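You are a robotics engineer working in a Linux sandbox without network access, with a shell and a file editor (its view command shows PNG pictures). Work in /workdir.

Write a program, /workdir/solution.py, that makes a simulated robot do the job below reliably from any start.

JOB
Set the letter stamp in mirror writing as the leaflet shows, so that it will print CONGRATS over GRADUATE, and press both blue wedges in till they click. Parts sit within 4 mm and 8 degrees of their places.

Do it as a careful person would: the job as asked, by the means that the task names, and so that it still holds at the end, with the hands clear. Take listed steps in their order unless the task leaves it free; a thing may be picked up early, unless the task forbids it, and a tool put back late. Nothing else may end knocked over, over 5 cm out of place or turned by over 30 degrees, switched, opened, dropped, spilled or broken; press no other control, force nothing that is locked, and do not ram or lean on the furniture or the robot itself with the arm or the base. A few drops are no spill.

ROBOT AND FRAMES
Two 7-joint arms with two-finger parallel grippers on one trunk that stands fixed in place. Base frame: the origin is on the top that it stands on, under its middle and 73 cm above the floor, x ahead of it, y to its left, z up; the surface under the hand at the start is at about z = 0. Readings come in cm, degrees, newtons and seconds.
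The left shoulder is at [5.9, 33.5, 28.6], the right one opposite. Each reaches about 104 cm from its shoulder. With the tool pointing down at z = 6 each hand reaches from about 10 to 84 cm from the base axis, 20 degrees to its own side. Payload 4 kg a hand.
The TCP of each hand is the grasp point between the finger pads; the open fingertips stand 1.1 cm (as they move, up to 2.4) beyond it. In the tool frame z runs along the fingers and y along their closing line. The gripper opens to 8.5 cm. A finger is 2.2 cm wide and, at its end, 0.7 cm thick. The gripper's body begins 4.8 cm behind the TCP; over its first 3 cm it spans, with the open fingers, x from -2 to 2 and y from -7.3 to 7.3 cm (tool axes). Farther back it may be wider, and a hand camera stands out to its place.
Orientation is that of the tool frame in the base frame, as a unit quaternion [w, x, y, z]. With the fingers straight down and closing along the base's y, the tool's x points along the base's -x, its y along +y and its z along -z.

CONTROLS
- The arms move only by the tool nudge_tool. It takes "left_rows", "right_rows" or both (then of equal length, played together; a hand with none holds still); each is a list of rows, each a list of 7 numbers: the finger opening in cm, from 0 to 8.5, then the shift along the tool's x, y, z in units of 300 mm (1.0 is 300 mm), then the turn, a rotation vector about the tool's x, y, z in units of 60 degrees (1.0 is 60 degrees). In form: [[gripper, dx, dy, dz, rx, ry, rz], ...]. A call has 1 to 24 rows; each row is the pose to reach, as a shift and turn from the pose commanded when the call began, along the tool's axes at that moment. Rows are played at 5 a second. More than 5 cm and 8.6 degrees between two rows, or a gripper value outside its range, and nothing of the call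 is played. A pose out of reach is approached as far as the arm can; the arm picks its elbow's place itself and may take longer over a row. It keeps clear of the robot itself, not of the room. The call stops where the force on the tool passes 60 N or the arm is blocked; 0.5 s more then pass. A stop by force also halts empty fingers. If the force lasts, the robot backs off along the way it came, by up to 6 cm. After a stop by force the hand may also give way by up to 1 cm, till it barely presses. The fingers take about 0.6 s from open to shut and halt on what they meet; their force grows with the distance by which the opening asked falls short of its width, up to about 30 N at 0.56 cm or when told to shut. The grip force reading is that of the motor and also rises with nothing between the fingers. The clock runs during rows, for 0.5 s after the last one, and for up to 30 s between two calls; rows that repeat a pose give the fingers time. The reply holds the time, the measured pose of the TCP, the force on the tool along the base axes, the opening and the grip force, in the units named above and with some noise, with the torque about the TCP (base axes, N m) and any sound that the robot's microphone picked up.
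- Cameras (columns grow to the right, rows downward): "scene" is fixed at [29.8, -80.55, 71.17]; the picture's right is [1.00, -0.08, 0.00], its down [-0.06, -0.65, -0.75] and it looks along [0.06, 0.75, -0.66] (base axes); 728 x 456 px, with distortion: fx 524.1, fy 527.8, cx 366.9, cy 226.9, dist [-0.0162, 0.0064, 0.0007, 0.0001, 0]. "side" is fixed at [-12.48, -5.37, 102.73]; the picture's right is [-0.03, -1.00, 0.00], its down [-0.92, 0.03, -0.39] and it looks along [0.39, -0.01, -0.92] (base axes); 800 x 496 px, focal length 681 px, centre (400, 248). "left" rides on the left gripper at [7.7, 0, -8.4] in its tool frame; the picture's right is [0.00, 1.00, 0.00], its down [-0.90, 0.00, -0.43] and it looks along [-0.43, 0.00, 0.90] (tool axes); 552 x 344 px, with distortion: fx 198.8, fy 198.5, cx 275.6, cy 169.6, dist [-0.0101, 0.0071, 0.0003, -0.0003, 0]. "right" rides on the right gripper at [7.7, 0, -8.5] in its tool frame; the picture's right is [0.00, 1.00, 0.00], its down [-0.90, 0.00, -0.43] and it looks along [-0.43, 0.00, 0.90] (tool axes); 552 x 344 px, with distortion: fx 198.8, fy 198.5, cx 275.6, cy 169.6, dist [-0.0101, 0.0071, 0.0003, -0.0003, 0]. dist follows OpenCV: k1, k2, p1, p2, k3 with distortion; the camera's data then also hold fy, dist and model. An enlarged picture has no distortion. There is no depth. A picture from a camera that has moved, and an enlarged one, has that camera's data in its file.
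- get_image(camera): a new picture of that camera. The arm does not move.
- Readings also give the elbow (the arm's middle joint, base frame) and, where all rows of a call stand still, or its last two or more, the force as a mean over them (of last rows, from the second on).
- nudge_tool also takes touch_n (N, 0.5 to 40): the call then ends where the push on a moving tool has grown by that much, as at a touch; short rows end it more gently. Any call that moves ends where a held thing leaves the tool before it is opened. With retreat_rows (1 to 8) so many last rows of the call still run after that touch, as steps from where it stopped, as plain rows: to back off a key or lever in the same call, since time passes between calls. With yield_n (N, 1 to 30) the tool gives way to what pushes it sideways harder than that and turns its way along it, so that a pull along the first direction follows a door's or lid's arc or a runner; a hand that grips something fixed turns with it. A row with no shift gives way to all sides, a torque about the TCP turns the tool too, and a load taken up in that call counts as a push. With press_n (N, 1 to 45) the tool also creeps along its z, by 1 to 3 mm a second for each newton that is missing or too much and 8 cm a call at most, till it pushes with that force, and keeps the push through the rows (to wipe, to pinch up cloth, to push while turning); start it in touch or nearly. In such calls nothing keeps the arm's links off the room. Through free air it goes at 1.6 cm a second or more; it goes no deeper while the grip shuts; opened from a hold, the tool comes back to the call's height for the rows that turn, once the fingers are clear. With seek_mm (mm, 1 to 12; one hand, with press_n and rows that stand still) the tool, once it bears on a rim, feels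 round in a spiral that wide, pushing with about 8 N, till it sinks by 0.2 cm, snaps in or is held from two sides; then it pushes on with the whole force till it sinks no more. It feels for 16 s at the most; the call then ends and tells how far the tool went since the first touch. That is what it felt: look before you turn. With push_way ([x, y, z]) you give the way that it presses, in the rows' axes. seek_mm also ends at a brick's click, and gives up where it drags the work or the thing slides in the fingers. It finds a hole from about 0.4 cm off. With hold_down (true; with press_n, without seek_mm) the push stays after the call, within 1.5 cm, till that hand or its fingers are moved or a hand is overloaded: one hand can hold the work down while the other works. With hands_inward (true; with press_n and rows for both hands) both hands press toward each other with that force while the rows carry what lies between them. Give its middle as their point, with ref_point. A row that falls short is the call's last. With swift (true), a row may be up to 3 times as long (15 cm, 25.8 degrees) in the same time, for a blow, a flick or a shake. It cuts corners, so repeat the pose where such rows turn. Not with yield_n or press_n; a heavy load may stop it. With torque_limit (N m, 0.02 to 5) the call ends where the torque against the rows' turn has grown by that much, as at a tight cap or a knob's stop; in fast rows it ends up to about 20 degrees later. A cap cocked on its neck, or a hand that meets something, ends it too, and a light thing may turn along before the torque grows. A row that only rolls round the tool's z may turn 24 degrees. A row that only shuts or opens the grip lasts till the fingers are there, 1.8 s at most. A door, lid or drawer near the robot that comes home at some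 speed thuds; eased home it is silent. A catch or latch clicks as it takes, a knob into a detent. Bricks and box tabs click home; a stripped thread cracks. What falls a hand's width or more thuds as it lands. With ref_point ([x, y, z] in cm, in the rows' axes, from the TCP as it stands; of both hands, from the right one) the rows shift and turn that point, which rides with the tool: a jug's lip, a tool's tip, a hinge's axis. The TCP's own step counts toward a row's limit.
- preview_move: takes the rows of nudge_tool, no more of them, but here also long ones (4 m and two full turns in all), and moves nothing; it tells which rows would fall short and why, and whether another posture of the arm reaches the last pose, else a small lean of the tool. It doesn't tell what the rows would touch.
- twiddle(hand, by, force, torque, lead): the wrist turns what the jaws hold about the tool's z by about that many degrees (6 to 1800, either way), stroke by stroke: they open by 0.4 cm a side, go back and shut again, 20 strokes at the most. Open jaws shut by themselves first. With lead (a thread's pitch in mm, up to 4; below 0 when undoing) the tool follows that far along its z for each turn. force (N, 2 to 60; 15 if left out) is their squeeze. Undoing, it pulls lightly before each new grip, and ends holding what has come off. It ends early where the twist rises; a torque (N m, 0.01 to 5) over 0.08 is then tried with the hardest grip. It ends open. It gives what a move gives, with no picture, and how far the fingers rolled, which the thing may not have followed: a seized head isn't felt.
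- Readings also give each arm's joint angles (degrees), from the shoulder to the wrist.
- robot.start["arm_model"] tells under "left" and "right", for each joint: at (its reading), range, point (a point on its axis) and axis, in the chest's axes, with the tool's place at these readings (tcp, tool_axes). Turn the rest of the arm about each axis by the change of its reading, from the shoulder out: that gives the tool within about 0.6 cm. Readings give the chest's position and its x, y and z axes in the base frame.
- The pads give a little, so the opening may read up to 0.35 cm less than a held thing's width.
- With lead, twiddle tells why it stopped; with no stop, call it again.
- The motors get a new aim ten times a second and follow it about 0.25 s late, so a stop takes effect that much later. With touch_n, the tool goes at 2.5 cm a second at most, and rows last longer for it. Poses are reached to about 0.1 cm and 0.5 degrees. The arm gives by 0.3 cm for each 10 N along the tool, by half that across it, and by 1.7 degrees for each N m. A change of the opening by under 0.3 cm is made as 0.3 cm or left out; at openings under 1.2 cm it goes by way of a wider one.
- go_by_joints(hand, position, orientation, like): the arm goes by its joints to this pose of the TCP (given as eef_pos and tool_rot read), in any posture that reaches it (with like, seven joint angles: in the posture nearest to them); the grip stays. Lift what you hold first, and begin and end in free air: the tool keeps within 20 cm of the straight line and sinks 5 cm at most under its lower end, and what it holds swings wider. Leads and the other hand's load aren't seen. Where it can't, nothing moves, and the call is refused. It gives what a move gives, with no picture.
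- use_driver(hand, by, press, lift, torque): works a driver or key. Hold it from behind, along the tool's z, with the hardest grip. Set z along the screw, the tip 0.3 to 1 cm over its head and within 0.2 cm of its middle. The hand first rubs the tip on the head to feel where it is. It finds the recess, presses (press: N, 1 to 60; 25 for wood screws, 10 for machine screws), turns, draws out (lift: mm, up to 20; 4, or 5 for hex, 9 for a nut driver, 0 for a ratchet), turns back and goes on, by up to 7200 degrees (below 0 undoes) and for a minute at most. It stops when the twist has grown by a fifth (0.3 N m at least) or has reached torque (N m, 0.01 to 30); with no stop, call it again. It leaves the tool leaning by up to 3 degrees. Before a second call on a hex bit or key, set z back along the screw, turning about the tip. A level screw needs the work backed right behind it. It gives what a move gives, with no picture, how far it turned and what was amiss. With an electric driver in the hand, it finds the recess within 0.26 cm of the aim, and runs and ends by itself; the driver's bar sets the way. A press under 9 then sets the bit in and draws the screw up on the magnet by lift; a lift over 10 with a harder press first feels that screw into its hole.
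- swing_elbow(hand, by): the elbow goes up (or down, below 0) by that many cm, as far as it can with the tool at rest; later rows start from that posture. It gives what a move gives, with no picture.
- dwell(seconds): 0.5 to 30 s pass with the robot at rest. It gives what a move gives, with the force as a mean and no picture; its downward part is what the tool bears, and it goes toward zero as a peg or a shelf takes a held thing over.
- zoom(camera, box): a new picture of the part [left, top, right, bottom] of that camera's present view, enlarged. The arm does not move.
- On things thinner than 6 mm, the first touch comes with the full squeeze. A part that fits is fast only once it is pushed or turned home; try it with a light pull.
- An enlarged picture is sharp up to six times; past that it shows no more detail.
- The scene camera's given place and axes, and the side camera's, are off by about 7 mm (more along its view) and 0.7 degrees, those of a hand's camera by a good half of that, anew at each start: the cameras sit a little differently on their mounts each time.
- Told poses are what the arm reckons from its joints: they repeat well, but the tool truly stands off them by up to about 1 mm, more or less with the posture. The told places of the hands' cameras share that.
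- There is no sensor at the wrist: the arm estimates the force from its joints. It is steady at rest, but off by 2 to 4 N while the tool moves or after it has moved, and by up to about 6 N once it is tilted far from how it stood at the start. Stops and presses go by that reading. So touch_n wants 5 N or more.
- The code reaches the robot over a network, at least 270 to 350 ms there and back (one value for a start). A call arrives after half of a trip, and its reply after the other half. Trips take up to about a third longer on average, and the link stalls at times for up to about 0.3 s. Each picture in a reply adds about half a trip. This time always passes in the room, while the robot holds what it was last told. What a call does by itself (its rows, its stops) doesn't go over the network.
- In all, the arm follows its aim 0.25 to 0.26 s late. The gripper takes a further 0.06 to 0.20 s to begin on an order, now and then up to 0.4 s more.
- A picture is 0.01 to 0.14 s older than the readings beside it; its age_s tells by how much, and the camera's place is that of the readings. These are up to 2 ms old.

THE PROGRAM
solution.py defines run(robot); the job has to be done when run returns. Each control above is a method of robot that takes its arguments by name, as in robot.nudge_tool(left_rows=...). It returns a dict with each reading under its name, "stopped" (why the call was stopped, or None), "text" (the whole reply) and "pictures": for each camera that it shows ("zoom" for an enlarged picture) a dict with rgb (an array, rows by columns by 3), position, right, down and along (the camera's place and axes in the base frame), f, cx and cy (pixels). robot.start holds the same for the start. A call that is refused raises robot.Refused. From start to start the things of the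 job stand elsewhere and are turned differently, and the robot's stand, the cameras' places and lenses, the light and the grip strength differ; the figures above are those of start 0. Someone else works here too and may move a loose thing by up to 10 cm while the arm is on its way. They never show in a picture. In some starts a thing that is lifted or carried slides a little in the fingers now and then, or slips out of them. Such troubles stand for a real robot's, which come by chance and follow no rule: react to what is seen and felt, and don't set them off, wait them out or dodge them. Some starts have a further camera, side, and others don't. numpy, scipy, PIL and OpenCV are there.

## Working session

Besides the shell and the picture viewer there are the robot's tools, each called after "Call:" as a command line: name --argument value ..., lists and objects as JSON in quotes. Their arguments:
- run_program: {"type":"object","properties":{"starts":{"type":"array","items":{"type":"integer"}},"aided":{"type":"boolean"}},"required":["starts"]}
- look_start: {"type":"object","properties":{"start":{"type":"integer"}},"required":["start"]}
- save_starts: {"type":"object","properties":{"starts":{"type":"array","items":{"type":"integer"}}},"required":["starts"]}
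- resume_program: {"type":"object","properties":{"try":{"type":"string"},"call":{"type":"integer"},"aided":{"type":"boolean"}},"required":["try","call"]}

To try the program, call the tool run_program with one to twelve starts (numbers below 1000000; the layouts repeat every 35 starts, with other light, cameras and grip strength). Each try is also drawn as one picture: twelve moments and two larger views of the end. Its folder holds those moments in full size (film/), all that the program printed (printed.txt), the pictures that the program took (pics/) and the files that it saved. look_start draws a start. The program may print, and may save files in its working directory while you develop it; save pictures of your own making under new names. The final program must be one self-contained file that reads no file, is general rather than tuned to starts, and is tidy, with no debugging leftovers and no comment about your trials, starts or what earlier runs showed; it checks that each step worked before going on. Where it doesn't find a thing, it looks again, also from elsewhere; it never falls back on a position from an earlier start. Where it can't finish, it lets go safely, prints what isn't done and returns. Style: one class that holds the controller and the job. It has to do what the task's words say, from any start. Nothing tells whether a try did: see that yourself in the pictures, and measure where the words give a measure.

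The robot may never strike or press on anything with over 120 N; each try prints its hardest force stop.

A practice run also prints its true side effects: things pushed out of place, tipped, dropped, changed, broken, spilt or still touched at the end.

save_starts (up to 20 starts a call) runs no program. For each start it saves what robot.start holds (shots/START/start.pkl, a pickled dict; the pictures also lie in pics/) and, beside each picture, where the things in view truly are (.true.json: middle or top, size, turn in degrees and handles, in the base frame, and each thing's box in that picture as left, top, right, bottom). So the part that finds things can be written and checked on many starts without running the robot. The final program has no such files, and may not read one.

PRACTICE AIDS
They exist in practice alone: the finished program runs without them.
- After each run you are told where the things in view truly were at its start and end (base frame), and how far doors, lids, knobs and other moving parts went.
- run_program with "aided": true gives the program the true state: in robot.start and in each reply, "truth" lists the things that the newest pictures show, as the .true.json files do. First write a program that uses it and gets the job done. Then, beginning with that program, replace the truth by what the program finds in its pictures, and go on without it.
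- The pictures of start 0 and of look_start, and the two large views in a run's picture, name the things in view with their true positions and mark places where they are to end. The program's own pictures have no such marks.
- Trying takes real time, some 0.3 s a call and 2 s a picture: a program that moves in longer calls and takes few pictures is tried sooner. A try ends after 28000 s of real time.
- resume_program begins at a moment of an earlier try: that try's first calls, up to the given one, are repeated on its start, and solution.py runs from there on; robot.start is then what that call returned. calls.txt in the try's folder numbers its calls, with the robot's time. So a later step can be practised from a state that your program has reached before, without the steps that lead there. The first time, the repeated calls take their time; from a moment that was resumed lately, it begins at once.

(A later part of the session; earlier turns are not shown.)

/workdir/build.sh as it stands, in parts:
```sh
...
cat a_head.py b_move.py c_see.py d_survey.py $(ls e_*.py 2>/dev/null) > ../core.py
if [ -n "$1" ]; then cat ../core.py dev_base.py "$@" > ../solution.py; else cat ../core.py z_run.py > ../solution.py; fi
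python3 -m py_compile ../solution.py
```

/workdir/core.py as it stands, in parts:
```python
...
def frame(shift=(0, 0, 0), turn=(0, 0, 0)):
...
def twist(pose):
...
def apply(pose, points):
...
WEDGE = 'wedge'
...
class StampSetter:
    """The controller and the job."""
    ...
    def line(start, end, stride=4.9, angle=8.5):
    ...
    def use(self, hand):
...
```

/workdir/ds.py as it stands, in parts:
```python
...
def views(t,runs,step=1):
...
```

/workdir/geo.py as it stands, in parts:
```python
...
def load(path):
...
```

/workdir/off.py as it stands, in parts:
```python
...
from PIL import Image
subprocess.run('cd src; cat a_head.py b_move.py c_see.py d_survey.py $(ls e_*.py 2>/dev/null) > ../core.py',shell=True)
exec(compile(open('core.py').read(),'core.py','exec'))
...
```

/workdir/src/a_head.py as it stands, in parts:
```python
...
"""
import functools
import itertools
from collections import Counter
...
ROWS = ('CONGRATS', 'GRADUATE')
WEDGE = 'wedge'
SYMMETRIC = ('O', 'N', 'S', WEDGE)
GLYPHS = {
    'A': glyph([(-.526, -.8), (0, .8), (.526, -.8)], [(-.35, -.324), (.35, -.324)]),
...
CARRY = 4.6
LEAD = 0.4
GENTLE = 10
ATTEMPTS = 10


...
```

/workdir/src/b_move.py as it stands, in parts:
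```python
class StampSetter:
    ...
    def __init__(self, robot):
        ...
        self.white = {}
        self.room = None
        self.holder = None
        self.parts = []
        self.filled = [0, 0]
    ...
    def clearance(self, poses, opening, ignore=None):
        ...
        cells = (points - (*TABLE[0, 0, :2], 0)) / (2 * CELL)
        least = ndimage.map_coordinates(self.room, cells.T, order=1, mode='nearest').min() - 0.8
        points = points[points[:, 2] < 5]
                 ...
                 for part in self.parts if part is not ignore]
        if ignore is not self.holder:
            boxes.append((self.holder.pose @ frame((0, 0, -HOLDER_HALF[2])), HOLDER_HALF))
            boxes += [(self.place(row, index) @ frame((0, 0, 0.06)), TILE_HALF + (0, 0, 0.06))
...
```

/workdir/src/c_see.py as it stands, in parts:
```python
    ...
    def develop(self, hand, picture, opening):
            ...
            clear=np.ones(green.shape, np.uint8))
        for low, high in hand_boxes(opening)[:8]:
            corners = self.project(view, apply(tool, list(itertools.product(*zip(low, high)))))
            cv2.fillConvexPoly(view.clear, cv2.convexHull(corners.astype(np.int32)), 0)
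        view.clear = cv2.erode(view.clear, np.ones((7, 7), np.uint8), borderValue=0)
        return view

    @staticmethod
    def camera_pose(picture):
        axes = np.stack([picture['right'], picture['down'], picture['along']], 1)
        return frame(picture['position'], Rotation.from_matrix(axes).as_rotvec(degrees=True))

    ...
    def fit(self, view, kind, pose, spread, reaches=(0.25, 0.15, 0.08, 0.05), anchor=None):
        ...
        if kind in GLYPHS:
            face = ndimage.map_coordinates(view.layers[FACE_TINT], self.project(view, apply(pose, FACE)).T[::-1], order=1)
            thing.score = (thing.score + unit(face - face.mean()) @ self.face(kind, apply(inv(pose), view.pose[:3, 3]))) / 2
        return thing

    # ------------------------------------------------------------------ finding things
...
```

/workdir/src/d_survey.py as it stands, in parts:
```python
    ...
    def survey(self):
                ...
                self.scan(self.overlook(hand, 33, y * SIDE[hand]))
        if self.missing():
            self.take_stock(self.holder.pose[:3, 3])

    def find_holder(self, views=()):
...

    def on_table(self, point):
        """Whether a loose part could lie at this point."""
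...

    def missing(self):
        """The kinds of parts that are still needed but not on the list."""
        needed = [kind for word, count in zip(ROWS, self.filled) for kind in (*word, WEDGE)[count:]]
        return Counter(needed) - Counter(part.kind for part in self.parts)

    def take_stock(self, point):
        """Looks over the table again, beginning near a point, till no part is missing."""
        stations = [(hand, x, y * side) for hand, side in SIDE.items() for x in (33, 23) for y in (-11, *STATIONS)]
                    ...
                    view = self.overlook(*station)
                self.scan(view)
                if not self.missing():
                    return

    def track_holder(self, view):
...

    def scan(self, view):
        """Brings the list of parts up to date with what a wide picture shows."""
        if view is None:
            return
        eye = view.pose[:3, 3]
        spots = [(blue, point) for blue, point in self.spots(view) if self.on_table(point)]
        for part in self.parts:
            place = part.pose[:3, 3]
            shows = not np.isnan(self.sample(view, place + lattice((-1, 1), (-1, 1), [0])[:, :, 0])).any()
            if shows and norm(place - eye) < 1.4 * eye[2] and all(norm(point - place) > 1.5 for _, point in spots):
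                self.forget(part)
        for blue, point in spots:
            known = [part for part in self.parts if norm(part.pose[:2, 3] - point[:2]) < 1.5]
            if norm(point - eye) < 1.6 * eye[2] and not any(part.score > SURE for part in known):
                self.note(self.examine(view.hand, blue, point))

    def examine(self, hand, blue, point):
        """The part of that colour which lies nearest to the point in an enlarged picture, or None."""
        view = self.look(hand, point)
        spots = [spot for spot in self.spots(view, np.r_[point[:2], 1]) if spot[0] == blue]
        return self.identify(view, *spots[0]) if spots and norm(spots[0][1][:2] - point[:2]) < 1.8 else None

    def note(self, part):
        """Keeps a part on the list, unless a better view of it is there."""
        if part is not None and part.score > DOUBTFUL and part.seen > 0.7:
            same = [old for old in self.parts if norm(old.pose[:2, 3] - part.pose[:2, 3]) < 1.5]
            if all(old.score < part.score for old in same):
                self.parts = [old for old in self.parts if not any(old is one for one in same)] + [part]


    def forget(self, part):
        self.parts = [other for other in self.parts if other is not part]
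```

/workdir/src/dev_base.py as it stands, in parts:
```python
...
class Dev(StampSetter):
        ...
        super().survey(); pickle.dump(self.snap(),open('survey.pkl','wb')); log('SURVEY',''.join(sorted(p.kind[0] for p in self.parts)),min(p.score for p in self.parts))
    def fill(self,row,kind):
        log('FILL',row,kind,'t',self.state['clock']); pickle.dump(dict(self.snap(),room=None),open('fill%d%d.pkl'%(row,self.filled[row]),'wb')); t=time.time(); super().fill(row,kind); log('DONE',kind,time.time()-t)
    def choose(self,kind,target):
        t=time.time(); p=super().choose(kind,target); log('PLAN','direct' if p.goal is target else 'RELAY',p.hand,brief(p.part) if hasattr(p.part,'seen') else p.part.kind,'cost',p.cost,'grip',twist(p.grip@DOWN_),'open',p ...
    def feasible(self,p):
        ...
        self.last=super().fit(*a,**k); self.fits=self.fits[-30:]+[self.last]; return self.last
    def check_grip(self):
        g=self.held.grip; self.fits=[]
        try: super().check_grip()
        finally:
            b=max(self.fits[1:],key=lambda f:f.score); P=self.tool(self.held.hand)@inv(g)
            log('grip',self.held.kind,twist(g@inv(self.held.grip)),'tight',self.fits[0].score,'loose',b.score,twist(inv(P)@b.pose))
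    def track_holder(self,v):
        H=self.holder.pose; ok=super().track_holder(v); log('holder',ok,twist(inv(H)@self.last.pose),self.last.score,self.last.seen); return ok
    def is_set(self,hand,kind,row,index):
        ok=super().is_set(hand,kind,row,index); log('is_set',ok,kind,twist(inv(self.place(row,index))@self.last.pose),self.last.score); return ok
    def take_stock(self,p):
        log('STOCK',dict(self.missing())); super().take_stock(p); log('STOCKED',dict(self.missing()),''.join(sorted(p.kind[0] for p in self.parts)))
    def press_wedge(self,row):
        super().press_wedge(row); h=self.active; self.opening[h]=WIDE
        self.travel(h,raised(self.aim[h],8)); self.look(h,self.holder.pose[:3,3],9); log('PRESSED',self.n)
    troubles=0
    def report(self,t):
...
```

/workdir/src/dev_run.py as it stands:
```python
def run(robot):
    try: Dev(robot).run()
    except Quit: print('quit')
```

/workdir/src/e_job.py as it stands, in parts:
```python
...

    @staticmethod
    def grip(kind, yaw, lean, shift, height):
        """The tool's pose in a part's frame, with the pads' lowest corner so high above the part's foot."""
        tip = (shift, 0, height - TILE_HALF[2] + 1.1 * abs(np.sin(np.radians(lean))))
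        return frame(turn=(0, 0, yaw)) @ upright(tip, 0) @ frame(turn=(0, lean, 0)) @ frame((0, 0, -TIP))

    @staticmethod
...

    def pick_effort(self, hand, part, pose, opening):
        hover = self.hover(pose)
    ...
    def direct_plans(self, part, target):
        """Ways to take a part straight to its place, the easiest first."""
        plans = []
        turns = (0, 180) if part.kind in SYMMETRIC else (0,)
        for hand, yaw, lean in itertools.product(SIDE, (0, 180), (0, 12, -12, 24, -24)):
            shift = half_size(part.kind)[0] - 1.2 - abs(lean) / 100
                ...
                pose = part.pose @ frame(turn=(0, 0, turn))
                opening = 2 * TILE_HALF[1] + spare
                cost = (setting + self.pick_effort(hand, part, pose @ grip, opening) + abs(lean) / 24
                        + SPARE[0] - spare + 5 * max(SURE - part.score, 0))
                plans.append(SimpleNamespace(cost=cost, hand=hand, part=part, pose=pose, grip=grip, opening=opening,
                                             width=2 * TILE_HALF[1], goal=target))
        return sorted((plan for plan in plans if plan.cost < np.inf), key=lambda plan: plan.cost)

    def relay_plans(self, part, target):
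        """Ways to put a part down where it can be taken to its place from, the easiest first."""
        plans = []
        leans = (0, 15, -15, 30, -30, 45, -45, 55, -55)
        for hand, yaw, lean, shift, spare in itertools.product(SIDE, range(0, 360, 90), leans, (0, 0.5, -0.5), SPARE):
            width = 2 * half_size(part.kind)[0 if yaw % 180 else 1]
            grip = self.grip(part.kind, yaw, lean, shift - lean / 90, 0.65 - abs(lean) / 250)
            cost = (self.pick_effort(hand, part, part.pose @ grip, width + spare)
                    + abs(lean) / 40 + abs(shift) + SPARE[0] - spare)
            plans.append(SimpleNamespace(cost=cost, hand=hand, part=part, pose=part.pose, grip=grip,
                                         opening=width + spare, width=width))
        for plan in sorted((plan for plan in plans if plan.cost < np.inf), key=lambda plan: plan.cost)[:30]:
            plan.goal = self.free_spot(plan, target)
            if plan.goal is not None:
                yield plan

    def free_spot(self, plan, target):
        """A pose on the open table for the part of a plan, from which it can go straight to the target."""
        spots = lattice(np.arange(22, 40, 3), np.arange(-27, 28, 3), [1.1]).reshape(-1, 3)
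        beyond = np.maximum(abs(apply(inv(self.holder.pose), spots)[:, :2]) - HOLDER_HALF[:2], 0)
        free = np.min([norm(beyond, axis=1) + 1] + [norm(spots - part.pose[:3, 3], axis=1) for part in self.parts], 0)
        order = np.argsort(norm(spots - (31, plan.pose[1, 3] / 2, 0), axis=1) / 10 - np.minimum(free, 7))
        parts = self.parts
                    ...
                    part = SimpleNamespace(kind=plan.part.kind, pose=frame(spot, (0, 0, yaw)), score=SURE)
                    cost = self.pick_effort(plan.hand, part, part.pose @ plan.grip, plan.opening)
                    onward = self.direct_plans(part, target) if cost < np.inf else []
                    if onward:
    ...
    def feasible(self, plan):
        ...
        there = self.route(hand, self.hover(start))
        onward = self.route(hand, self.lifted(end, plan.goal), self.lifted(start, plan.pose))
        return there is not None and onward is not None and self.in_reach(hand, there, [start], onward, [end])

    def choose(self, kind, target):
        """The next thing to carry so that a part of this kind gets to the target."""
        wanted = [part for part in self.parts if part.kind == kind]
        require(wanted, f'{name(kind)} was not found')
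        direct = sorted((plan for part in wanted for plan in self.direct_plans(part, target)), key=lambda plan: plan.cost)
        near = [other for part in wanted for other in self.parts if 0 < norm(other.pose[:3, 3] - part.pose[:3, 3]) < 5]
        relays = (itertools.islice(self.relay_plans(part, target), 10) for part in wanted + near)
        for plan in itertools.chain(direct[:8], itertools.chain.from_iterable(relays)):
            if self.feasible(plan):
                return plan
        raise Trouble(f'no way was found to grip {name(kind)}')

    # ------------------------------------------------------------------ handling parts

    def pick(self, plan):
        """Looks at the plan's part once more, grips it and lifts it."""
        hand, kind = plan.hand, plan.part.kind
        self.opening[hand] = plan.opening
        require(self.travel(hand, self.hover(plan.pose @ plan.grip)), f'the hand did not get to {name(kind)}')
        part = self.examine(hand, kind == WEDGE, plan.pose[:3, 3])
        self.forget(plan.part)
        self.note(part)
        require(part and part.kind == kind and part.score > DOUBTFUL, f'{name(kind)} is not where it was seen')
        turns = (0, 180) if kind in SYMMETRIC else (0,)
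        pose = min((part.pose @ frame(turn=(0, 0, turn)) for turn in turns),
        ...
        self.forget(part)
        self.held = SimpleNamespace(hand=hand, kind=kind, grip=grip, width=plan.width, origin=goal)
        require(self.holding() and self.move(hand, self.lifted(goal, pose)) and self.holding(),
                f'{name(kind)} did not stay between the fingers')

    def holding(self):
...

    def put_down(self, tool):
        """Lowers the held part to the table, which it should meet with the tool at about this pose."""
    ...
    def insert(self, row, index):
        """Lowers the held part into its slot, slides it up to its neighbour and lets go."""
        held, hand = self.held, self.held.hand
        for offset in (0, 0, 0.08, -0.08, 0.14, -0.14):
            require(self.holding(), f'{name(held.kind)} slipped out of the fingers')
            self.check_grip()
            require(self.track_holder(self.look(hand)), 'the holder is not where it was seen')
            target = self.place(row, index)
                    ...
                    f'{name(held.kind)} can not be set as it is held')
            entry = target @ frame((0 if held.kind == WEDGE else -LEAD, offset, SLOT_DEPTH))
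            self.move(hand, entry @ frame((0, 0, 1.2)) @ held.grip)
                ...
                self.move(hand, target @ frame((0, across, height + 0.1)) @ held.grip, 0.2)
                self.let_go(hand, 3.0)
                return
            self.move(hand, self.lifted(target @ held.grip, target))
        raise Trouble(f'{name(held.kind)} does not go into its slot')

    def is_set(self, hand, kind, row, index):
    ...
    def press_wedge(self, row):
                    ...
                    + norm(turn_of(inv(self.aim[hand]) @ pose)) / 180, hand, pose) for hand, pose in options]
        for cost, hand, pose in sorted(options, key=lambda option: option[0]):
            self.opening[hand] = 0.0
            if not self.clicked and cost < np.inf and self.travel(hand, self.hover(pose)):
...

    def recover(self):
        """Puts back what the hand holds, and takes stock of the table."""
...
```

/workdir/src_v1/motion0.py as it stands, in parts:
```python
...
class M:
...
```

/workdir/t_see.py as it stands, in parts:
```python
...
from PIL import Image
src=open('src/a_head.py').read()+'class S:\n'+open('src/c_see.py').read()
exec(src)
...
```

View /workdir/v/a.png

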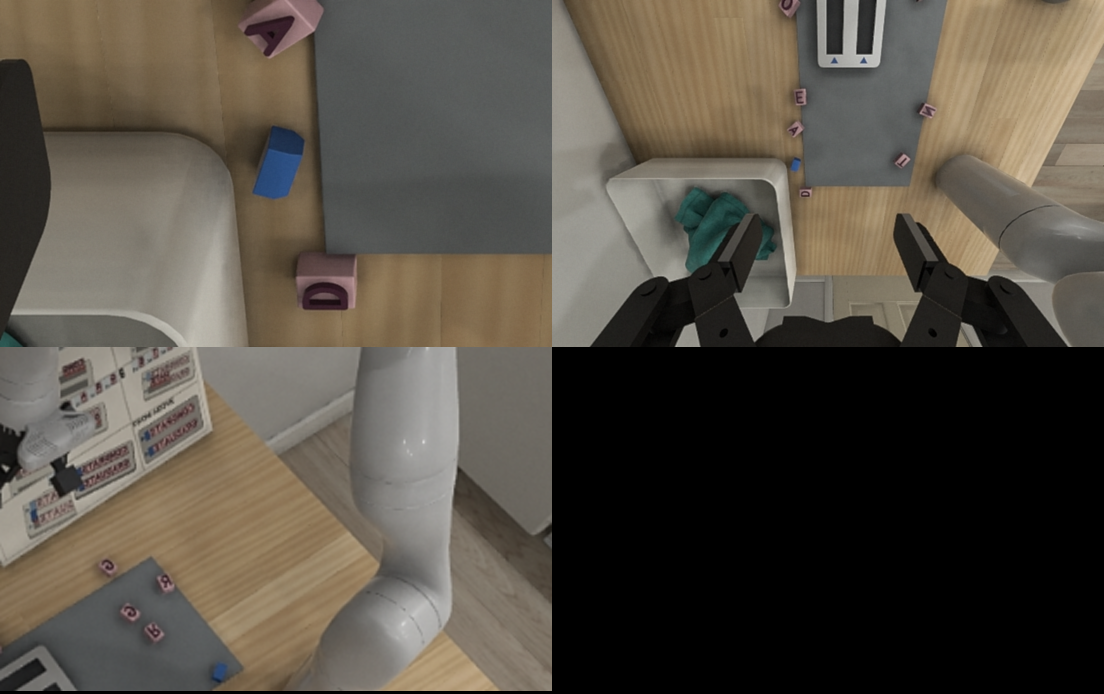

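```bash
cd /workdir && grep -n TROUBLE runs/015_start20/log.txt | head -3; k=$(grep TROUBLE runs/015_start20/log.txt | grep -n "not down" | head -1 | cut -d: -f1); python3 tr.py 015_start20 $((k-1)) 24 0; cat > t3.py <<'E'
from ds import *
G={};S={}
for s,v,it in views('grip',RUNS):
    if it['kind']==WEDGE: continue
    f=max((s.fit(v,it['kind'],it['pose']@frame((x,0,0)),(0.3,0.1,0.01,.3,.3,1)) for x in (0,.3,-.3)),key=lambda f:f.score)
    G[it['d'],it['n']]=(twist(inv(it['pose'])@f.pose)[0],f.score,v.hand,np.sign(apply(inv(f.pose),v.pose[:3,3])[0]))
for s,v,it in views('set',RUNS):
    if it['kind']==WEDGE: continue
    f=max((s.fit(v,it['kind'],it['pose']@frame((x,0,0)),(0.3,0.2,0.01,.3,.3,5)) for x in (0,.3,-.3,-.6)),key=lambda f:f.score)
    S[it['d'],it['n']]=(twist(inv(it['pose'])@f.pose)[0],f.score)
R=[(k,)+G[k]+S[k[0],k[1]+2] for k in G if (k[0],k[1]+2) in S]
pickle.dump(R,open('v/R.pkl','wb'))
a=np.array([(r[1],r[5]) for r in R]); print(len(a),np.corrcoef(a.T)[0,1],a.mean(0),a.std(0))
for r in R:
    if abs(r[1])>.18 or abs(r[5])>.18: print(r[0][0][9:],r[0][1],'%.2f s%.2f %s %d -> %.2f s%.2f'%r[1:])
E
python3 t3.py
```

```text
213:TROUBLE the letter G is not down in its place t 279.4
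306:TROUBLE the letter G is not down in its place t 421.0
369:TROUBLE the letter G was not found t 537.8
== 015_start20
DONE N 56.745
FILL 0 G t 241.5
left 13 t 246.1 at [22.01,57.9,25.19] e(0.02,0.1,-0.19) F [0.4,-1.4,-0.6] w 2.99 
PLAN direct right G [40.34,-34.3,0.87,-0.63,0.29,-83.76] s0.85 v1.00 cost 0.438 grip [-0.3,0.0,2.53,0.0,-0.0,0.0] open 3.3 4.4s
right 12 t 250.8 at [40.42,-34.17,7.84] e(-0.2,0.02,0.06) F [0.1,0.6,-0.7] w 3.26 
view 57 right f 987.8
identify G [40.4,-34.3,0.74,-0.7,-0.21,-84.2] s0.90 v1.00
right 2 t 253.6 at [40.35,-34.05,5.15] e(-0.09,-0.05,0.11) F [0.7,0.9,0.9] w 3.26 {10}
right 4 t 255.6 at [40.37,-34.06,3.18] e(-0.08,-0.02,0.08) F [-0.2,0.4,0.8] w 3.26 {10}
right 2 t 257.9 at [40.39,-33.94,3.22] e(0.04,0.01,0.04) F [-1.2,-0.5,3.3] w 2.41 
right 2 t 259.2 at [40.34,-34.0,7.05] e(-0.02,-0.04,0.08) F [-0.6,0.9,-1.8] w 2.41 
right 35 t 268.3 at [41.04,17.04,6.82] e(-0.06,-0.03,0.23) F [-0.2,-0.7,-0.1] w 2.41 
view 58 right f 1141.1
grip G [-0.11,0.01,-0.01,0.4,-1.39,-0.02] tight 0.565 loose 0.588 [0.12,-0.02,-0.03,0.6,-0.94,-0.02]
view 59 right f 199.3
holder [0.04,0.01,-0.09,0.06,-0.18,-0.02] 1.0 0.721
right 1 t 271.3 at [41.31,17.05,6.19] e(-0.01,0.01,0.12) F [-1.0,0.3,1.4] w 2.41 
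right 1 t 272.6 at [41.25,17.05,5.31] e(-0.06,-0.01,0.1) F [-0.4,1.4,0.5] w 2.41 
right 7 False t 275.0 at [41.28,17.06,4.56] e(-0.02,-0.01,-0.43) F [-0.9,1.1,2.4] w 2.41 stopped in row 7 (right hand): the force on the tool changed by as much as was asked; the commanded p
right 2 t 276.3 at [41.0,16.97,4.71] e(0.08,0.02,-0.05) F [3.1,2.6,0.4] w 2.41 
right 2 t 277.9 at [40.92,16.95,4.62] e(-0.0,0.02,0.04) F [3.3,0.9,-0.1] w 2.99 
right 3 t 279.4 at [40.81,16.95,9.12] e(-0.02,-0.05,0.04) F [-1.1,0.8,-1.7] w 2.99 
view 60 right f 1191.9
is_set False G [-0.13,0.04,0.08,3.69,-5.17,0.71] 0.226
TROUBLE the letter G is not down in its place t 279.4
155 -0.19933368151756423 [-0.02 -0.03] [0.1  0.08]
start2 108 0.28 s0.69 left -1 -> -0.01 s0.85
start2 126 -0.19 s0.86 right 1 -> 0.03 s0.85
start4 98 0.14 s0.65 right -1 -> -0.20 s0.84
start10 99 -0.31 s0.75 right -1 -> 0.03 s0.88
start10 103 -0.27 s0.80 right -1 -> -0.02 s0.89
start10 107 -0.23 s0.69 right -1 -> 0.02 s0.84
start13 63 0.23 s0.81 right 1 -> -0.20 s0.81
start13 71 -0.20 s0.78 right -1 -> -0.02 s0.89
start13 90 -0.22 s0.67 right -1 -> 0.01 s0.90
start20 50 -0.18 s0.82 right -1 -> -0.05 s0.86
start20 58 -0.14 s0.77 right -1 -> -0.64 s0.87
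start8 54 0.08 s0.64 left -1 -> -0.21 s0.86
start8 91 -0.18 s0.73 right -1 -> -0.15 s0.78
start9 118 -0.10 s0.81 right -1 -> -0.22 s0.90
```

```bash
cd /workdir && cp -r src src_v2 && cat > ed1.py <<'E'
from sub import *
sub('a_head.py',"WEDGE = 'wedge'\n","WEDGE = 'wedge'\nKINDS = [(*word, WEDGE) for word in ROWS]\n")
sub('a_head.py',"LEAD = 0.4\nGENTLE = 10\nATTEMPTS = 10\n","MARGINS = (0.8, 0.4, 0.1)\nGENTLE = 10\nATTEMPTS = 12\n")
sub('b_move.py',"        self.room = None\n","        self.room = None\n        self.margin = MARGINS[0]\n")
sub('b_move.py',"mode='nearest').min() - 0.8","mode='nearest').min() - self.margin")
sub('b_move.py',"""        if ignore is not self.holder:
""","""        if ignore is not self.holder:
""")
sub('c_see.py',"""        for low, high in hand_boxes(opening)[:8]:
            corners = self.project(view, apply(tool, list(itertools.product(*zip(low, high)))))
            cv2.fillConvexPoly(view.clear, cv2.convexHull(corners.astype(np.int32)), 0)
        view.clear = cv2.erode(view.clear, np.ones((7, 7), np.uint8), borderValue=0)
        return view
""","""        for low, high in hand_boxes(opening)[:8]:
            self.hide(view, tool, low, high)
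        view.clear = cv2.erode(view.clear, np.ones((7, 7), np.uint8), borderValue=0)
        return view

    def hide(self, view, pose, low, high):
        \"\"\"Takes what a box covers out of a picture.\"\"\"
        corners = self.project(view, apply(pose, list(itertools.product(*zip(low, high)))))
        cv2.fillConvexPoly(view.clear, cv2.convexHull(corners.astype(np.int32)), 0)
""")
sub('c_see.py',"""            face = ndimage.map_coordinates(view.layers[FACE_TINT], self.project(view, apply(pose, FACE)).T[::-1], order=1)
            thing.score = (thing.score + unit(face - face.mean()) @ self.face(kind, apply(inv(pose), view.pose[:3, 3]))) / 2
        return thing
""","""            thing.score = (thing.score + self.likeness(view, kind, pose)) / 2
        return thing

    def likeness(self, view, letter, pose):
        \"\"\"How well the face of a tile at this pose matches a letter, from -1 to 1.\"\"\"
        face = ndimage.map_coordinates(view.layers[FACE_TINT], self.project(view, apply(pose, FACE)).T[::-1], order=1)
        return unit(face - face.mean()) @ self.face(letter, apply(inv(pose), view.pose[:3, 3]))
""")
method('c_see.py','spots','''
    def spots(self, view, centre, radius):
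        """Pink and blue patches of a part's size, level with the centre, as (is it blue, point), nearest first."""
        cell = CELL if radius > 20 else 0.1
        points = lattice(*[np.arange(-radius, radius, cell)] * 2, [0])[:, :, 0] + centre
        found = []
        for blue, tint in enumerate(self.tints(self.sample(view, points))[:2]):
            tint = ndimage.gaussian_filter(np.nan_to_num(tint), 0.7 / cell)
            peaks = (tint > 0.35) & (tint == ndimage.maximum_filter(tint, round(2 / cell)))
            found += [(bool(blue), point) for point in points[peaks]]
        return sorted(found, key=lambda spot: norm(spot[1] - centre))
''')
method('d_survey.py','on_table','''
    def on_holder(self, point):
        return all(abs(apply(inv(self.holder.pose), point)[:2]) < HOLDER_HALF[:2])

    def on_table(self, point):
        """Whether a loose part could lie on the table at this point."""
        i, j = np.clip((point[:2] - TABLE[0, 0, :2]) / CELL, 0, np.array(TABLE.shape[:2]) - 1).astype(int)
        return not self.blocked[i, j] and norm(point[:2]) > 6.5 and not self.on_holder(point)
''')
method('d_survey.py','missing','''
    def missing(self):
        """How many parts of each kind are still needed but not on the list; below 0 it has too many."""
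        needed = Counter(kind for kinds, count in zip(KINDS, self.filled) for kind in kinds[count:])
        needed.subtract(part.kind for part in self.parts)
        return needed
''')
sub('d_survey.py',"""        if self.missing():
            self.take_stock(self.holder.pose[:3, 3])
""","""        if +self.missing():
            self.take_stock(self.holder.pose[:3, 3])
""")
sub('d_survey.py',"""                self.scan(view)
                if not self.missing():
                    return
""","""                self.scan(view)
                if not +self.missing():
                    return
""")
method('d_survey.py','scan','''
    def scan(self, view):
        """Brings the list of the parts on the table up to date with what a wide picture shows."""
        if view is None:
            return
        eye = view.pose[:3, 3]
        spots = [(blue, point) for blue, point in self.spots(view, np.r_[eye[:2], 1], 48) if self.on_table(point)]
        for part in self.parts:
            place = part.pose[:3, 3]
            shows = not np.isnan(self.sample(view, place + lattice((-1, 1), (-1, 1), [0])[:, :, 0])).any()
            if (shows and not self.on_holder(place) and norm(place - eye) < 1.4 * eye[2]
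                    and all(norm(point - place) > 1.5 for _, point in spots)):
                self.forget(part)
            elif self.missing()[part.kind] < 0:
                part.score = min(part.score, SURE - 0.1)
        for blue, point in spots:
            known = [part for part in self.parts if norm(part.pose[:2, 3] - point[:2]) < 1.5]
            if norm(point - eye) < 1.6 * eye[2] and not any(part.score > SURE for part in known):
                self.note(self.examine(view.hand, blue, point))
''')
method('d_survey.py','examine','''
    def examine(self, hand, blue, point):
        """The part of that colour which lies nearest to the point in an enlarged picture, or None."""
        view = self.look(hand, point)
        if self.on_holder(point):
            return self.identify(view, blue, point)
        spots = [spot for spot in self.spots(view, np.r_[point[:2], 1], 6) if spot[0] == blue]
        return self.identify(view, *spots[0]) if spots and norm(spots[0][1][:2] - point[:2]) < 1.8 else None
''')
method('d_survey.py','note','''
    def note(self, part):
        """Keeps a part on the list, unless a better view of it is there."""
        if part is not None and part.score > DOUBTFUL and part.seen > 0.7:
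            same = [old for old in self.parts if norm((old.pose - part.pose)[:3, 3]) < 1.35]
            if all(old.score < part.score for old in same):
                self.parts = [old for old in self.parts if not any(old is one for one in same)] + [part]
''')
method('d_survey.py','forget','''
    def forget(self, part):
        self.parts = [other for other in self.parts if other is not part]

    # ------------------------------------------------------------------ checking the holder

    def place(self, row, index):
        """The pose of a row's tile, counted from the first letter; the wedge comes after the last."""
        x = WEDGE_X if KINDS[row][index] == WEDGE else SLOT_HALF[0] - TILE_HALF[0] - index * PITCH
        return self.holder.pose @ frame((x, ROW_Y[row], TILE_HALF[2] - SLOT_DEPTH))

    def seated(self, view, row, index):
        """The part that belongs at a place, if the picture shows it there, down and the right way round."""
        kind, target = KINDS[row][index], self.place(row, index)
        part = max((self.fit(view, kind, target @ frame((x, 0, 0)), (0.3, 0.2, 0.01, 0.3, 0.3, 5))
                    for x in (0, 0.3, -0.3)), key=lambda fit: fit.score)
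        error = abs(twist(inv(target) @ part.pose))
        if kind == WEDGE:
            blue = np.nanmean(self.tints(self.sample(view, apply(part.pose, FACE * (0.6, 0.8, 0.85))))[1])
            return part if blue > 0.5 and all(error[[0, 1, 5]] < (0.4, 0.25, 7)) else None
        rivals = [self.likeness(view, letter, part.pose @ frame(turn=(0, 0, turn))) for letter in GLYPHS for turn in (0, 180)]
        reads = self.likeness(view, kind, part.pose) > max(rivals) - 0.05
        return part if reads and part.score > DOUBTFUL and all(error[[0, 1, 5]] < (0.3, 0.17, 4)) else None

    def hang_over_holder(self):
        """Takes a hand's camera to where it looks down on the holder; returns that hand."""
        options = [(hand, self.holder.pose @ upright((0, 0, height), yaw) @ frame((-6, 0, 0)))
                   for hand in SIDE for yaw in (90, 270) for height in (12, 17)]
        costs = [self.effort(hand, [pose @ frame((0, y, 0)) for y in (0, 4, -4)], WIDE, None)
                 + (hand != self.active) + pose[2, 3] / 10 for hand, pose in options]
        for k in np.argsort(costs):
            hand, pose = options[k]
            self.opening[hand] = WIDE
            if costs[k] < np.inf and self.travel(hand, pose):
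                return hand
        raise Trouble('no hand gets over the holder')

    def inspect_holder(self):
        """Counts the parts that sit in their places, and lists whatever else lies on the holder."""
        hand = self.hang_over_holder()
        view = self.look(hand, self.holder.pose[:3, 3], 7)
        if not self.track_holder(view):
            self.find_holder()
            hand = self.hang_over_holder()
            view = self.look(hand, self.holder.pose[:3, 3], 7)
            require(self.track_holder(view), 'the holder is not where it was seen')
        self.parts = [part for part in self.parts if not self.on_holder(part.pose[:3, 3])]
        found = []
        for row, kinds in enumerate(KINDS):
            parts = [self.seated(view, row, index) for index in range(len(kinds))]
            for index in range(self.filled[row]):
                parts[index] = parts[index] or self.seated(self.look(hand, self.place(row, index)[:3, 3]), row, index)
            if not self.locked[row]:
                self.filled[row] = (parts + [None]).index(None)
                self.parts += filter(None, parts[self.filled[row]:])
            found += filter(None, parts)
        for part in found:
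            self.hide(view, part.pose, -half_size(part.kind) - (0.1, 0.1, 0), half_size(part.kind) + 0.1)
        for blue, point in self.spots(view, apply(self.holder.pose, (0, 0, 1.2)), 11):
            if self.on_holder(point):
                self.note(self.locate(hand, blue, point - (0, 0, 0.5)))
        return len(found)

    def locate(self, hand, blue, point):
        """A part on the holder, with its height found from two pictures that are taken some way apart."""
        station, planes, offsets = self.aim[hand], [], []
        for y in (4, -4):
            self.move(hand, station @ frame((0, y, 0)), 4)
            eye = (self.tool(hand) @ self.mount[hand])[:3, 3]
            ray = unit(self.examine(hand, blue, point).pose[:3, 3] - eye)
            planes.append(np.eye(3) - np.outer(ray, ray))
            offsets.append(planes[-1] @ eye)
        self.move(hand, station, 4)
        point = np.linalg.solve(sum(planes), sum(offsets))
        return self.examine(hand, blue, point) if 0.5 < point[2] < 5 else None
''')
method('e_job.py','place','')
method('e_job.py','is_set','')
E
python3 ed1.py; grep -n "PRESSED" runs/015_*/log.txt | head -20
```

```text
runs/015_start1/log.txt:406:PRESSED 96
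runs/015_start10/log.txt:350:PRESSED 85
runs/015_start10/log.txt:571:PRESSED 122
runs/015_start13/log.txt:378:PRESSED 88
runs/015_start13/log.txt:602:PRESSED 125
runs/015_start5/log.txt:371:PRESSED 89
runs/015_start5/log.txt:673:PRESSED 140
runs/015_start8/log.txt:332:PRESSED 81
runs/015_start8/log.txt:571:PRESSED 122
runs/015_start9/log.txt:359:PRESSED 84
runs/015_start9/log.txt:598:PRESSED 125
```

```bash
cd /workdir && cat > ed2.py <<'E'
from sub import *
method('e_job.py','lifted','''
    @staticmethod
    def lifted(tool, part):
        """The tool's pose when it holds a part over a place, clear of everything that lies on the table."""
        return raised(tool, max(CARRY - part[2, 3], 2))
''')
method('e_job.py','pick_effort','''
    def pick_effort(self, hand, part, pose, opening, width):
        """The effort of going in to a part, shutting the fingers on it alone and drawing it back."""
        effort = self.effort(hand, self.line(self.hover(pose), pose, 1.0)[::-1] + [self.hover(pose)], opening, part)
        if effort == np.inf or self.clearance([pose], width - 0.2, part) < 0.02:
            return np.inf
        failures = sum(norm(twist(inv(failed) @ pose) / (1, 1, 1, 8, 8, 8)) < 1 for failed in self.failed)
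        return effort + 0.3 * (hand != self.active) + failures
''')
sub('e_job.py',"""                opening = 2 * TILE_HALF[1] + spare
                cost = (setting + self.pick_effort(hand, part, pose @ grip, opening) + abs(lean) / 24
                        + SPARE[0] - spare + 5 * max(SURE - part.score, 0))
                plans.append(SimpleNamespace(cost=cost, hand=hand, part=part, pose=pose, grip=grip, opening=opening,
                                             width=2 * TILE_HALF[1], goal=target))
""","""                cost = (setting + self.pick_effort(hand, part, pose @ grip, width + spare, width) + abs(lean) / 24
                        + SPARE[0] - spare + 5 * max(SURE - part.score, 0))
                plans.append(SimpleNamespace(cost=cost, hand=hand, part=part, pose=pose, grip=grip,
                                             opening=width + spare, width=width, goal=target))
""")
sub('e_job.py',"""        plans = []
        turns = (0, 180) if part.kind in SYMMETRIC else (0,)
""","""        plans, width = [], 2 * TILE_HALF[1]
        turns = (0, 180) if part.kind in SYMMETRIC else (0,)
""")
method('e_job.py','relay_plans','''
    def relay_plans(self, part, target):
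        """Ways to put a part down where it can be taken to its place from, the easiest first."""
        plans = []
        leans, shifts = (0, 15, -15, 25, -25, 35, -35, 45, -45, 55, -55), (0, 0.45, -0.45, 0.9, -0.9)
        for hand, yaw, lean, shift, spare in itertools.product(SIDE, range(0, 360, 90), leans, shifts, SPARE):
            width = 2 * half_size(part.kind)[0 if yaw % 180 else 1]
            height = GRIP_HEIGHT if self.on_holder(part.pose[:3, 3]) else 0.65 - abs(lean) / 250
            grip = self.grip(part.kind, yaw, lean, shift - lean / 90, height)
            cost = (self.pick_effort(hand, part, part.pose @ grip, width + spare, width)
                    + abs(lean) / 40 + abs(shift) + SPARE[0] - spare)
            plans.append(SimpleNamespace(cost=cost, hand=hand, part=part, pose=part.pose, grip=grip,
                                         opening=width + spare, width=width))
        for plan in sorted((plan for plan in plans if plan.cost < np.inf), key=lambda plan: plan.cost)[:12]:
            plan.goal = self.free_spot(plan, target)
            if plan.goal is not None:
                yield plan
''')
sub('e_job.py',"""        free = np.min([norm(beyond, axis=1) + 1] + [norm(spots - part.pose[:3, 3], axis=1) for part in self.parts], 0)
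""","""        free = np.min([norm(beyond, axis=1) + 1] + [norm(spots - part.pose[:3, 3], axis=1) for part in self.parts], 0)
""")
sub('e_job.py',"part.pose @ plan.grip, plan.opening)\n","part.pose @ plan.grip, plan.opening, plan.width)\n")
sub('e_job.py',"self.lifted(end, plan.goal), self.lifted(start, plan.pose))","self.lifted(end, plan.goal), self.hover(start))")
method('e_job.py','choose','''
    def choose(self, kind, target):
        """The next thing to carry so that the holder gets clear and a part of this kind gets to the target."""
        wanted = [part for part in self.parts if part.kind == kind]
        movable = wanted + [other for part in wanted for other in self.parts
                            if 0 < norm((other.pose - part.pose)[:3, 3]) < 5]
        strays = self.strays()
        if strays:
            wanted, movable = [part for part in strays if part.kind == kind and len(strays) == 1], strays
        require(movable, f'{name(kind)} was not found')
        for self.margin in MARGINS:
            direct = sorted((plan for part in wanted for plan in self.direct_plans(part, target)), key=lambda plan: plan.cost)
            relays = (plan for part in movable for plan in self.relay_plans(part, target))
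            for plan in itertools.chain(direct[:8], relays):
                if self.feasible(plan):
                    return plan
        raise Trouble(f'no way was found to grip {name(movable[0].kind)}')

    def strays(self):
        """The parts that lie on the holder out of their places, the uppermost and hindmost first."""
        back = inv(self.holder.pose)
        return sorted((part for part in self.parts if self.on_holder(part.pose[:3, 3])),
                      key=lambda part: (back @ part.pose)[:3, 3] @ (1, 0, -20))
''')
sub('e_job.py',"""        self.held = SimpleNamespace(hand=hand, kind=kind, grip=grip, width=plan.width, origin=goal)
        require(self.holding() and self.move(hand, self.lifted(goal, pose)) and self.holding(),
                f'{name(kind)} did not stay between the fingers')
""","""        self.held = SimpleNamespace(**vars(plan) | {'grip': grip, 'kind': kind})
        way = [raised(goal, 0.7), *self.line(raised(goal, 0.7), self.hover(goal), 2.0)]
        require(self.holding() and self.play(hand, way) and self.holding(), f'{name(kind)} did not stay between the fingers')
""")
method('e_job.py','put_down','''
    def put_down(self, goal):
        """Carries the held part to a pose on the table and lowers it till it meets the table."""
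        held, tool = self.held, goal @ self.held.grip
        self.carry(goal)
        self.move(held.hand, raised(tool, 1.2), touch_n=GENTLE)
        self.move(held.hand, raised(tool, -0.8), 0.3, touch_n=6)
        point = (self.tool(held.hand) @ inv(held.grip))[:3, 3]
        self.let_go(held.hand, held.width + SPARE[0])
        self.note(self.examine(held.hand, held.kind == WEDGE, point))
''')
method('e_job.py','check_grip','''
    def check_grip(self):
        """Measures how the part sits between the fingers, in case it has slid."""
        held = self.held
        view = self.look(held.hand, (self.tool(held.hand) @ inv(held.grip))[:3, 3], 2.0)
        pose = view.tool @ inv(held.grip)
        part = max((self.fit(view, held.kind, pose @ frame((x, 0, 0)), (0.2, 0.1, 0.01, 0.3, 0.5, 1))
                    for x in (0, 0.3, -0.3)), key=lambda fit: fit.score)
        slid = max((self.fit(view, held.kind, pose @ frame((x, 0, z), (0, pitch, 0)), (0.2, 0.1, 0.2, 1, 10, 1))
                    for x in (0, 0.4, -0.4) for z in (0, -0.4) for pitch in (0, 15, -15)), key=lambda fit: fit.score)
        part = slid if slid.score > part.score + 0.1 else part
        require(part.score > DOUBTFUL - 0.1, f'{name(held.kind)} does not sit well between the fingers')
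        held.grip = inv(part.pose) @ view.tool
''')
sub('e_job.py',"""        held, hand = self.held, self.held.hand
        for offset in (0, 0, 0.08, -0.08, 0.14, -0.14):
""","""        held, hand = self.held, self.held.hand
        self.carry(self.place(row, index))
        self.clicked = False
        for lead, offset in ((0.45, 0), (0.8, 0), (0.8, 0.08), (0.8, -0.08), (0.8, 0.14), (0.8, -0.14)):
""")
sub('e_job.py',"(0 if held.kind == WEDGE else -LEAD, offset, SLOT_DEPTH)","((0.45 - lead) / 2 if held.kind == WEDGE else -lead, offset, SLOT_DEPTH)")
sub('e_job.py',"""                self.let_go(hand, 3.0)
                return
""","""                self.let_go(hand, 3.0)
                require(self.seated(self.look(hand, target[:3, 3], 2.5), row, index), f'{name(held.kind)} is not in its place')
                self.filled[row] += 1
                return
""")
sub('e_job.py',"        for cost, hand, pose in sorted(options, key=lambda option: option[0]):\n","        for cost, hand, pose in sorted(options, key=lambda option: option[0])[:3]:\n")
s=open('src/e_job.py').read()
s=s[:s.index('    def recover(self):')]+'''    def release(self):
        """Puts what the hand holds down on the open table, and opens the fingers."""
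        hand, held = self.active, self.held
        if held and self.holding():
            spot = self.free_spot(held, self.place(0, 4))
            with contextlib.suppress(Trouble):
                self.put_down(held.pose if spot is None else spot)
        if self.held and self.holding():
            self.move(hand, raised(self.aim[hand], -self.aim[hand][2, 3]), 0.5, touch_n=6)
        if self.held or self.opening[hand] == 0:
            self.let_go(hand, 3.3)

    def recover(self):
        """Frees the hand and finds out anew how everything lies."""
        point = self.aim[self.active][:3, 3]
        self.release()
        self.inspect_holder()
        self.take_stock(point)

    def advance(self, row):
        """Takes the next step in a row: carries one part, or locks the row once it is full."""
        kinds, index = KINDS[row], self.filled[row]
        if index == len(kinds) and not self.strays():
            self.inspect_holder()
            if self.filled[row] == len(kinds) and not self.strays():
                self.press_wedge(row)
            return
        index = min(index, len(kinds) - 1)
        target = self.place(row, index)
        plan = self.choose(kinds[index], target)
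        self.margin = MARGINS[0]
        self.failed.append(plan.pose @ plan.grip)
        self.pick(plan)
        if plan.goal is target:
            self.insert(row, index)
        else:
            self.put_down(plan.goal)

    def set_row(self, row):
        """Fills and locks a row, starting afresh from what is seen whenever a step fails."""
        steps, unsure = Counter(), False
        while not self.locked[row]:
            index = self.filled[row]
            steps[index] += 1
            require(steps[index] <= ATTEMPTS, f'the row {ROWS[row]} could not be got past part {index + 1}')
            try:
                if unsure:
                    self.recover()
                unsure = False
                self.advance(row)
            except (Trouble, self.robot.Refused) as trouble:
                self.report(trouble)
                unsure = True

    def report(self, trouble):
        print(f'Trying again: {trouble}.')

    def run(self):
        try:
            self.survey()
            for row in range(len(ROWS)):
                self.set_row(row)
            require(self.inspect_holder() == sum(self.filled), 'not every part shows in its place')
            print('Both rows are set and locked.')
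        except (Trouble, self.robot.Refused) as trouble:
            unfinished = ' and '.join(word for word, locked in zip(ROWS, self.locked) if not locked)
            print(f'Stopped: {trouble}. Not set and locked: {unfinished or "see the holder"}.')
        finally:
            with contextlib.suppress(Trouble, self.robot.Refused):
                if self.active:
                    self.release()
                self.use(None)
'''
open('src/e_job.py','w').write(s)
sub('a_head.py',"import functools\n","import contextlib\nimport functools\n")
open('src/z_run.py','w').write('''

def run(robot):
    StampSetter(robot).run()
''')
# dev logging
sub('dev_base.py',"""    def fill(self,row,kind):
        log('FILL',row,kind,'t',self.state['clock']); pickle.dump(dict(self.snap(),room=None),open('fill%d%d.pkl'%(row,self.filled[row]),'wb')); t=time.time(); super().fill(row,kind); log('DONE',kind,time.time()-t)
""","""    def advance(self,row):
        kind=(*KINDS[row],'press')[self.filled[row]]
        log('FILL',row,kind,'t',self.state['clock']); pickle.dump(dict(self.snap(),room=None),open('fill%d%d.pkl'%(row,self.filled[row]),'wb')); t=time.time(); super().advance(row); log('DONE',kind,time.time()-t)
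    def inspect_holder(self):
        log('INSPECT',list(self.filled)); self.insp=True
        try: n=super().inspect_holder()
        finally: self.insp=False
        log('INSPECTED',n,list(self.filled),[brief(p) for p in self.strays()]); return n
    insp=False
""")
sub('dev_base.py',"""    def is_set(self,hand,kind,row,index):
        ok=super().is_set(hand,kind,row,index); log('is_set',ok,kind,twist(inv(self.place(row,index))@self.last.pose),self.last.score); return ok
""","""    def seated(self,view,row,index):
        self.fits=[]; ok=super().seated(view,row,index); b=max(self.fits,key=lambda f:f.score)
        if not self.insp or index<self.filled[row] or ok: log('seat' if self.insp else 'is_set',bool(ok),b.kind,twist(inv(self.place(row,index))@b.pose)[[0,1,5]],b.score)
        return ok
""")
sub('dev_base.py',"""            b=max(self.fits[1:],key=lambda f:f.score); P=self.tool(self.held.hand)@inv(g)
            log('grip',self.held.kind,twist(g@inv(self.held.grip)),'tight',self.fits[0].score,""","""            b=max(self.fits[3:],key=lambda f:f.score); P=self.tool(self.held.hand)@inv(g)
            log('grip',self.held.kind,twist(g@inv(self.held.grip)),'tight',max(f.score for f in self.fits[:3]),""")
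sub('dev_base.py',"""        super().press_wedge(row); h=self.active; self.opening[h]=WIDE
        self.travel(h,raised(self.aim[h],8)); self.look(h,self.holder.pose[:3,3],9); log('PRESSED',self.n)
""","""        super().press_wedge(row); log('PRESSED',self.n)
""")
sub('dev_base.py',"log('STOCK',dict(self.missing())); super().take_stock(p); log('STOCKED',dict(self.missing()),","log('STOCK',dict(+self.missing())); super().take_stock(p); log('STOCKED',dict(+self.missing()),")
sub('dev_base.py',"'%.1fs'%(time.time()-t))","'margin',self.margin,'%.1fs'%(time.time()-t))")
E
python3 ed2.py && ./build.sh dev_run.py && cat > t4.py <<'E'
from ds import *
# row check on the pictures taken after the presses, and on the single-part pictures
bad=0;tot=0;E=[]
for d in sorted(glob.glob('runs/015_*')):
    s=mk(d); s.holder=SimpleNamespace(pose=None)
    for l in open(d+'/log.txt'):
        if l.startswith('PRESSED'):
            v=ld(s,int(l.split()[1])); s.holder.pose=v.meta['holder']; ok=s.track_holder(v); t=time.time()
            r=[[s.seated(v,row,i) for i in range(9)] for row in (0,1)]
            print(d,ok,round(v.f),s.filled,[''.join(p.kind[0] if p else '.' for p in x) for x in r],min([p.score for x in r for p in x if p and p.kind!=WEDGE],default=0).round(2),'%.1fs'%(time.time()-t))
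for s,v,it in views('set',RUNS):
    p=s.seated(v,it['row'],s.filled[it['row']]); tot+=1
    if not p: print('fail',it['d'],it['n'],it['kind'])
print(tot)
E
python3 t4.py 2>&1 | grep -v Warn | tail -40
```

```text
Traceback (most recent call last):
  File "/workdir/t4.py", line 9, in <module>
    r=[[s.seated(v,row,i) for i in range(9)] for row in (0,1)]
        ~~~~~~~~^^^^^^^^^
  File "core.py", line 845, in seated
    blue = np.nanmean(self.tints(self.sample(view, apply(part.pose, FACE * (0.6, 0.8, 0.85))))[1])
                                 ~~~~~~~~~~~^^^^^^^^^^^^^^^^^^^^^^^^^^^^^^^^^^^^^^^^^^^^^^^^^
  File "core.py", line 440, in sample
    colours = cv2.remap(view.rgb, pixels, None, cv2.INTER_LINEAR)
cv2.error: OpenCV(4.12.0) /io/opencv/modules/imgproc/src/imgwarp.cpp:1821: error: (-215:Assertion failed) ((map1.type() == CV_32FC2 || map1.type() == CV_16SC2) && map2.empty()) || (map1.type() == CV_32FC1 && map2.type() == CV_32FC1) in function 'remap'
```

```bash
cd /workdir && python3 - <<'E'
from sub import *
sub('d_survey.py',"self.sample(view, apply(part.pose, FACE * (0.6, 0.8, 0.85))))[1])","self.sample(view, apply(part.pose, [FACE * (0.6, 0.8, 0.85)])))[1])")
E
python3 t4.py 2>&1 | grep -v Warn | tail -40
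```

```text
runs/015_start1 True 434 [9, 0] ['.ONGRATSw', '.........'] 0.79 0.9s
runs/015_start10 True 429 [9, 0] ['..NGRATSw', '.........'] 0.71 0.9s
runs/015_start10 True 567 [9, 9] ['CONGRATSw', 'GRADUATEw'] 0.68 1.0s
runs/015_start13 True 409 [9, 0] ['..NGRATSw', '.........'] 0.73 0.9s
runs/015_start13 True 553 [9, 9] ['CONGRATSw', 'GRADUATEw'] 0.71 1.0s
runs/015_start5 True 558 [9, 0] ['CONGRATSw', '.........'] 0.77 1.0s
runs/015_start5 True 411 [9, 9] ['.ONGRATSw', '.RADUATEw'] 0.45 0.9s
runs/015_start8 True 564 [9, 0] ['CONGRATSw', '.........'] 0.73 1.0s
runs/015_start8 True 564 [9, 9] ['CONGRATSw', 'GRADUATEw'] 0.72 0.9s
runs/015_start9 True 553 [9, 0] ['CONGRATSw', '.........'] 0.77 1.0s
runs/015_start9 True 414 [9, 9] ['..NGRATSw', '..ADUATEw'] 0.72 0.9s
fail runs/015_start20 60 G
fail runs/015_start20 83 G
185
```

```bash
cd /workdir && cat > t5.py <<'E'
from off import *
d='runs/015_start10'; s=mk(d); v=ld(s,85); grid([v.meta['rgb']],1)
d='runs/015_start1'
s=mk(d); s.__dict__.update(pickle.load(open(d+'/trouble4.pkl','rb'))); s.room=s.room.astype(np.float32); s.failed=[]
target=s.place(1,8)
def first(part):
    s.parts=[part]
    for s.margin in MARGINS:
        p=s.direct_plans(part,target)
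        p=p[0] if p else next(s.relay_plans(part,target),None)
        if p: return '%s m%.1f %s cost %.2f grip %s'%('direct' if p.goal is target else 'relay',s.margin,p.hand,p.cost,twist(p.grip@frame(turn=(0,180,0))))
t=time.time(); print(first(s.parts[0]),time.time()-t)
rng=np.random.default_rng(0)
for k in range(14):
    kind=[WEDGE,'A'][k%2]; yaw=rng.uniform(0,360); h=half_size(kind); ext=abs(np.cos(np.radians(yaw)))*h[0]+abs(np.sin(np.radians(yaw)))*h[1]
    y=rng.uniform(31,42); part=SimpleNamespace(kind=kind,pose=frame((41.5-1.2-ext,y,.72),(0,0,yaw)),score=.9)
    t=time.time(); print(kind,round(y),round(yaw),first(part),round(time.time()-t,1))
E
python3 t5.py
```

```text
relay m0.8 left cost 2.24 grip [ -0.    -1.64   2.47  19.61  19.61 -88.44] 5.117754697799683
wedge 34 229 relay m0.1 right cost 3.19 grip [ 1.89  0.    2.39  0.   35.    0.  ] 10.3
A 31 15 direct m0.8 right cost 1.02 grip [ -0.92   0.     2.65   0.   -12.     0.  ] 0.1
wedge 41 293 relay m0.8 right cost 2.23 grip [ -0.    -1.89   2.39  27.41  27.41 -86.94] 5.2
A 39 218 relay m0.8 right cost 4.01 grip [ 2.25  0.    1.99  0.   55.    0.  ] 3.4
wedge 41 196 relay m0.8 right cost 2.89 grip [ 1.89  0.    2.39  0.   35.    0.  ] 4.8
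A 31 294 relay m0.8 right cost 0.99 grip [ -0.    -0.45   2.47  11.77 -11.77  89.44] 5.4
wedge 31 309 relay m0.8 left cost 1.71 grip [ -0.    -1.35   2.47  11.77 -11.77  89.44] 5.0
A 33 263 relay m0.8 right cost 1.79 grip [ -0.    -1.19   2.47  19.61  19.61 -88.44] 4.3
wedge 37 311 relay m0.8 right cost 3.58 grip [ -0.    -2.25   1.99  42.89  42.89 -82.39] 3.8
A 36 108 relay m0.8 right cost 1.80 grip [  0.     1.19   2.47 -19.61  19.61  88.44] 4.6
wedge 32 10 direct m0.8 right cost 1.17 grip [ -1.12   0.     2.65   0.   -12.     0.  ] 0.2
A 38 241 relay m0.1 left cost 3.14 grip [ -0.    -1.35   2.47  11.77  11.77 -89.44] 8.6
wedge 35 222 relay m0.4 left cost 3.11 grip [ -0.    -2.25   1.99  42.89  42.89 -82.39] 8.0
A 42 359 direct m0.8 left cost 2.01 grip [ -0.92   0.     2.65   0.   -12.     0.  ] 0.1
```

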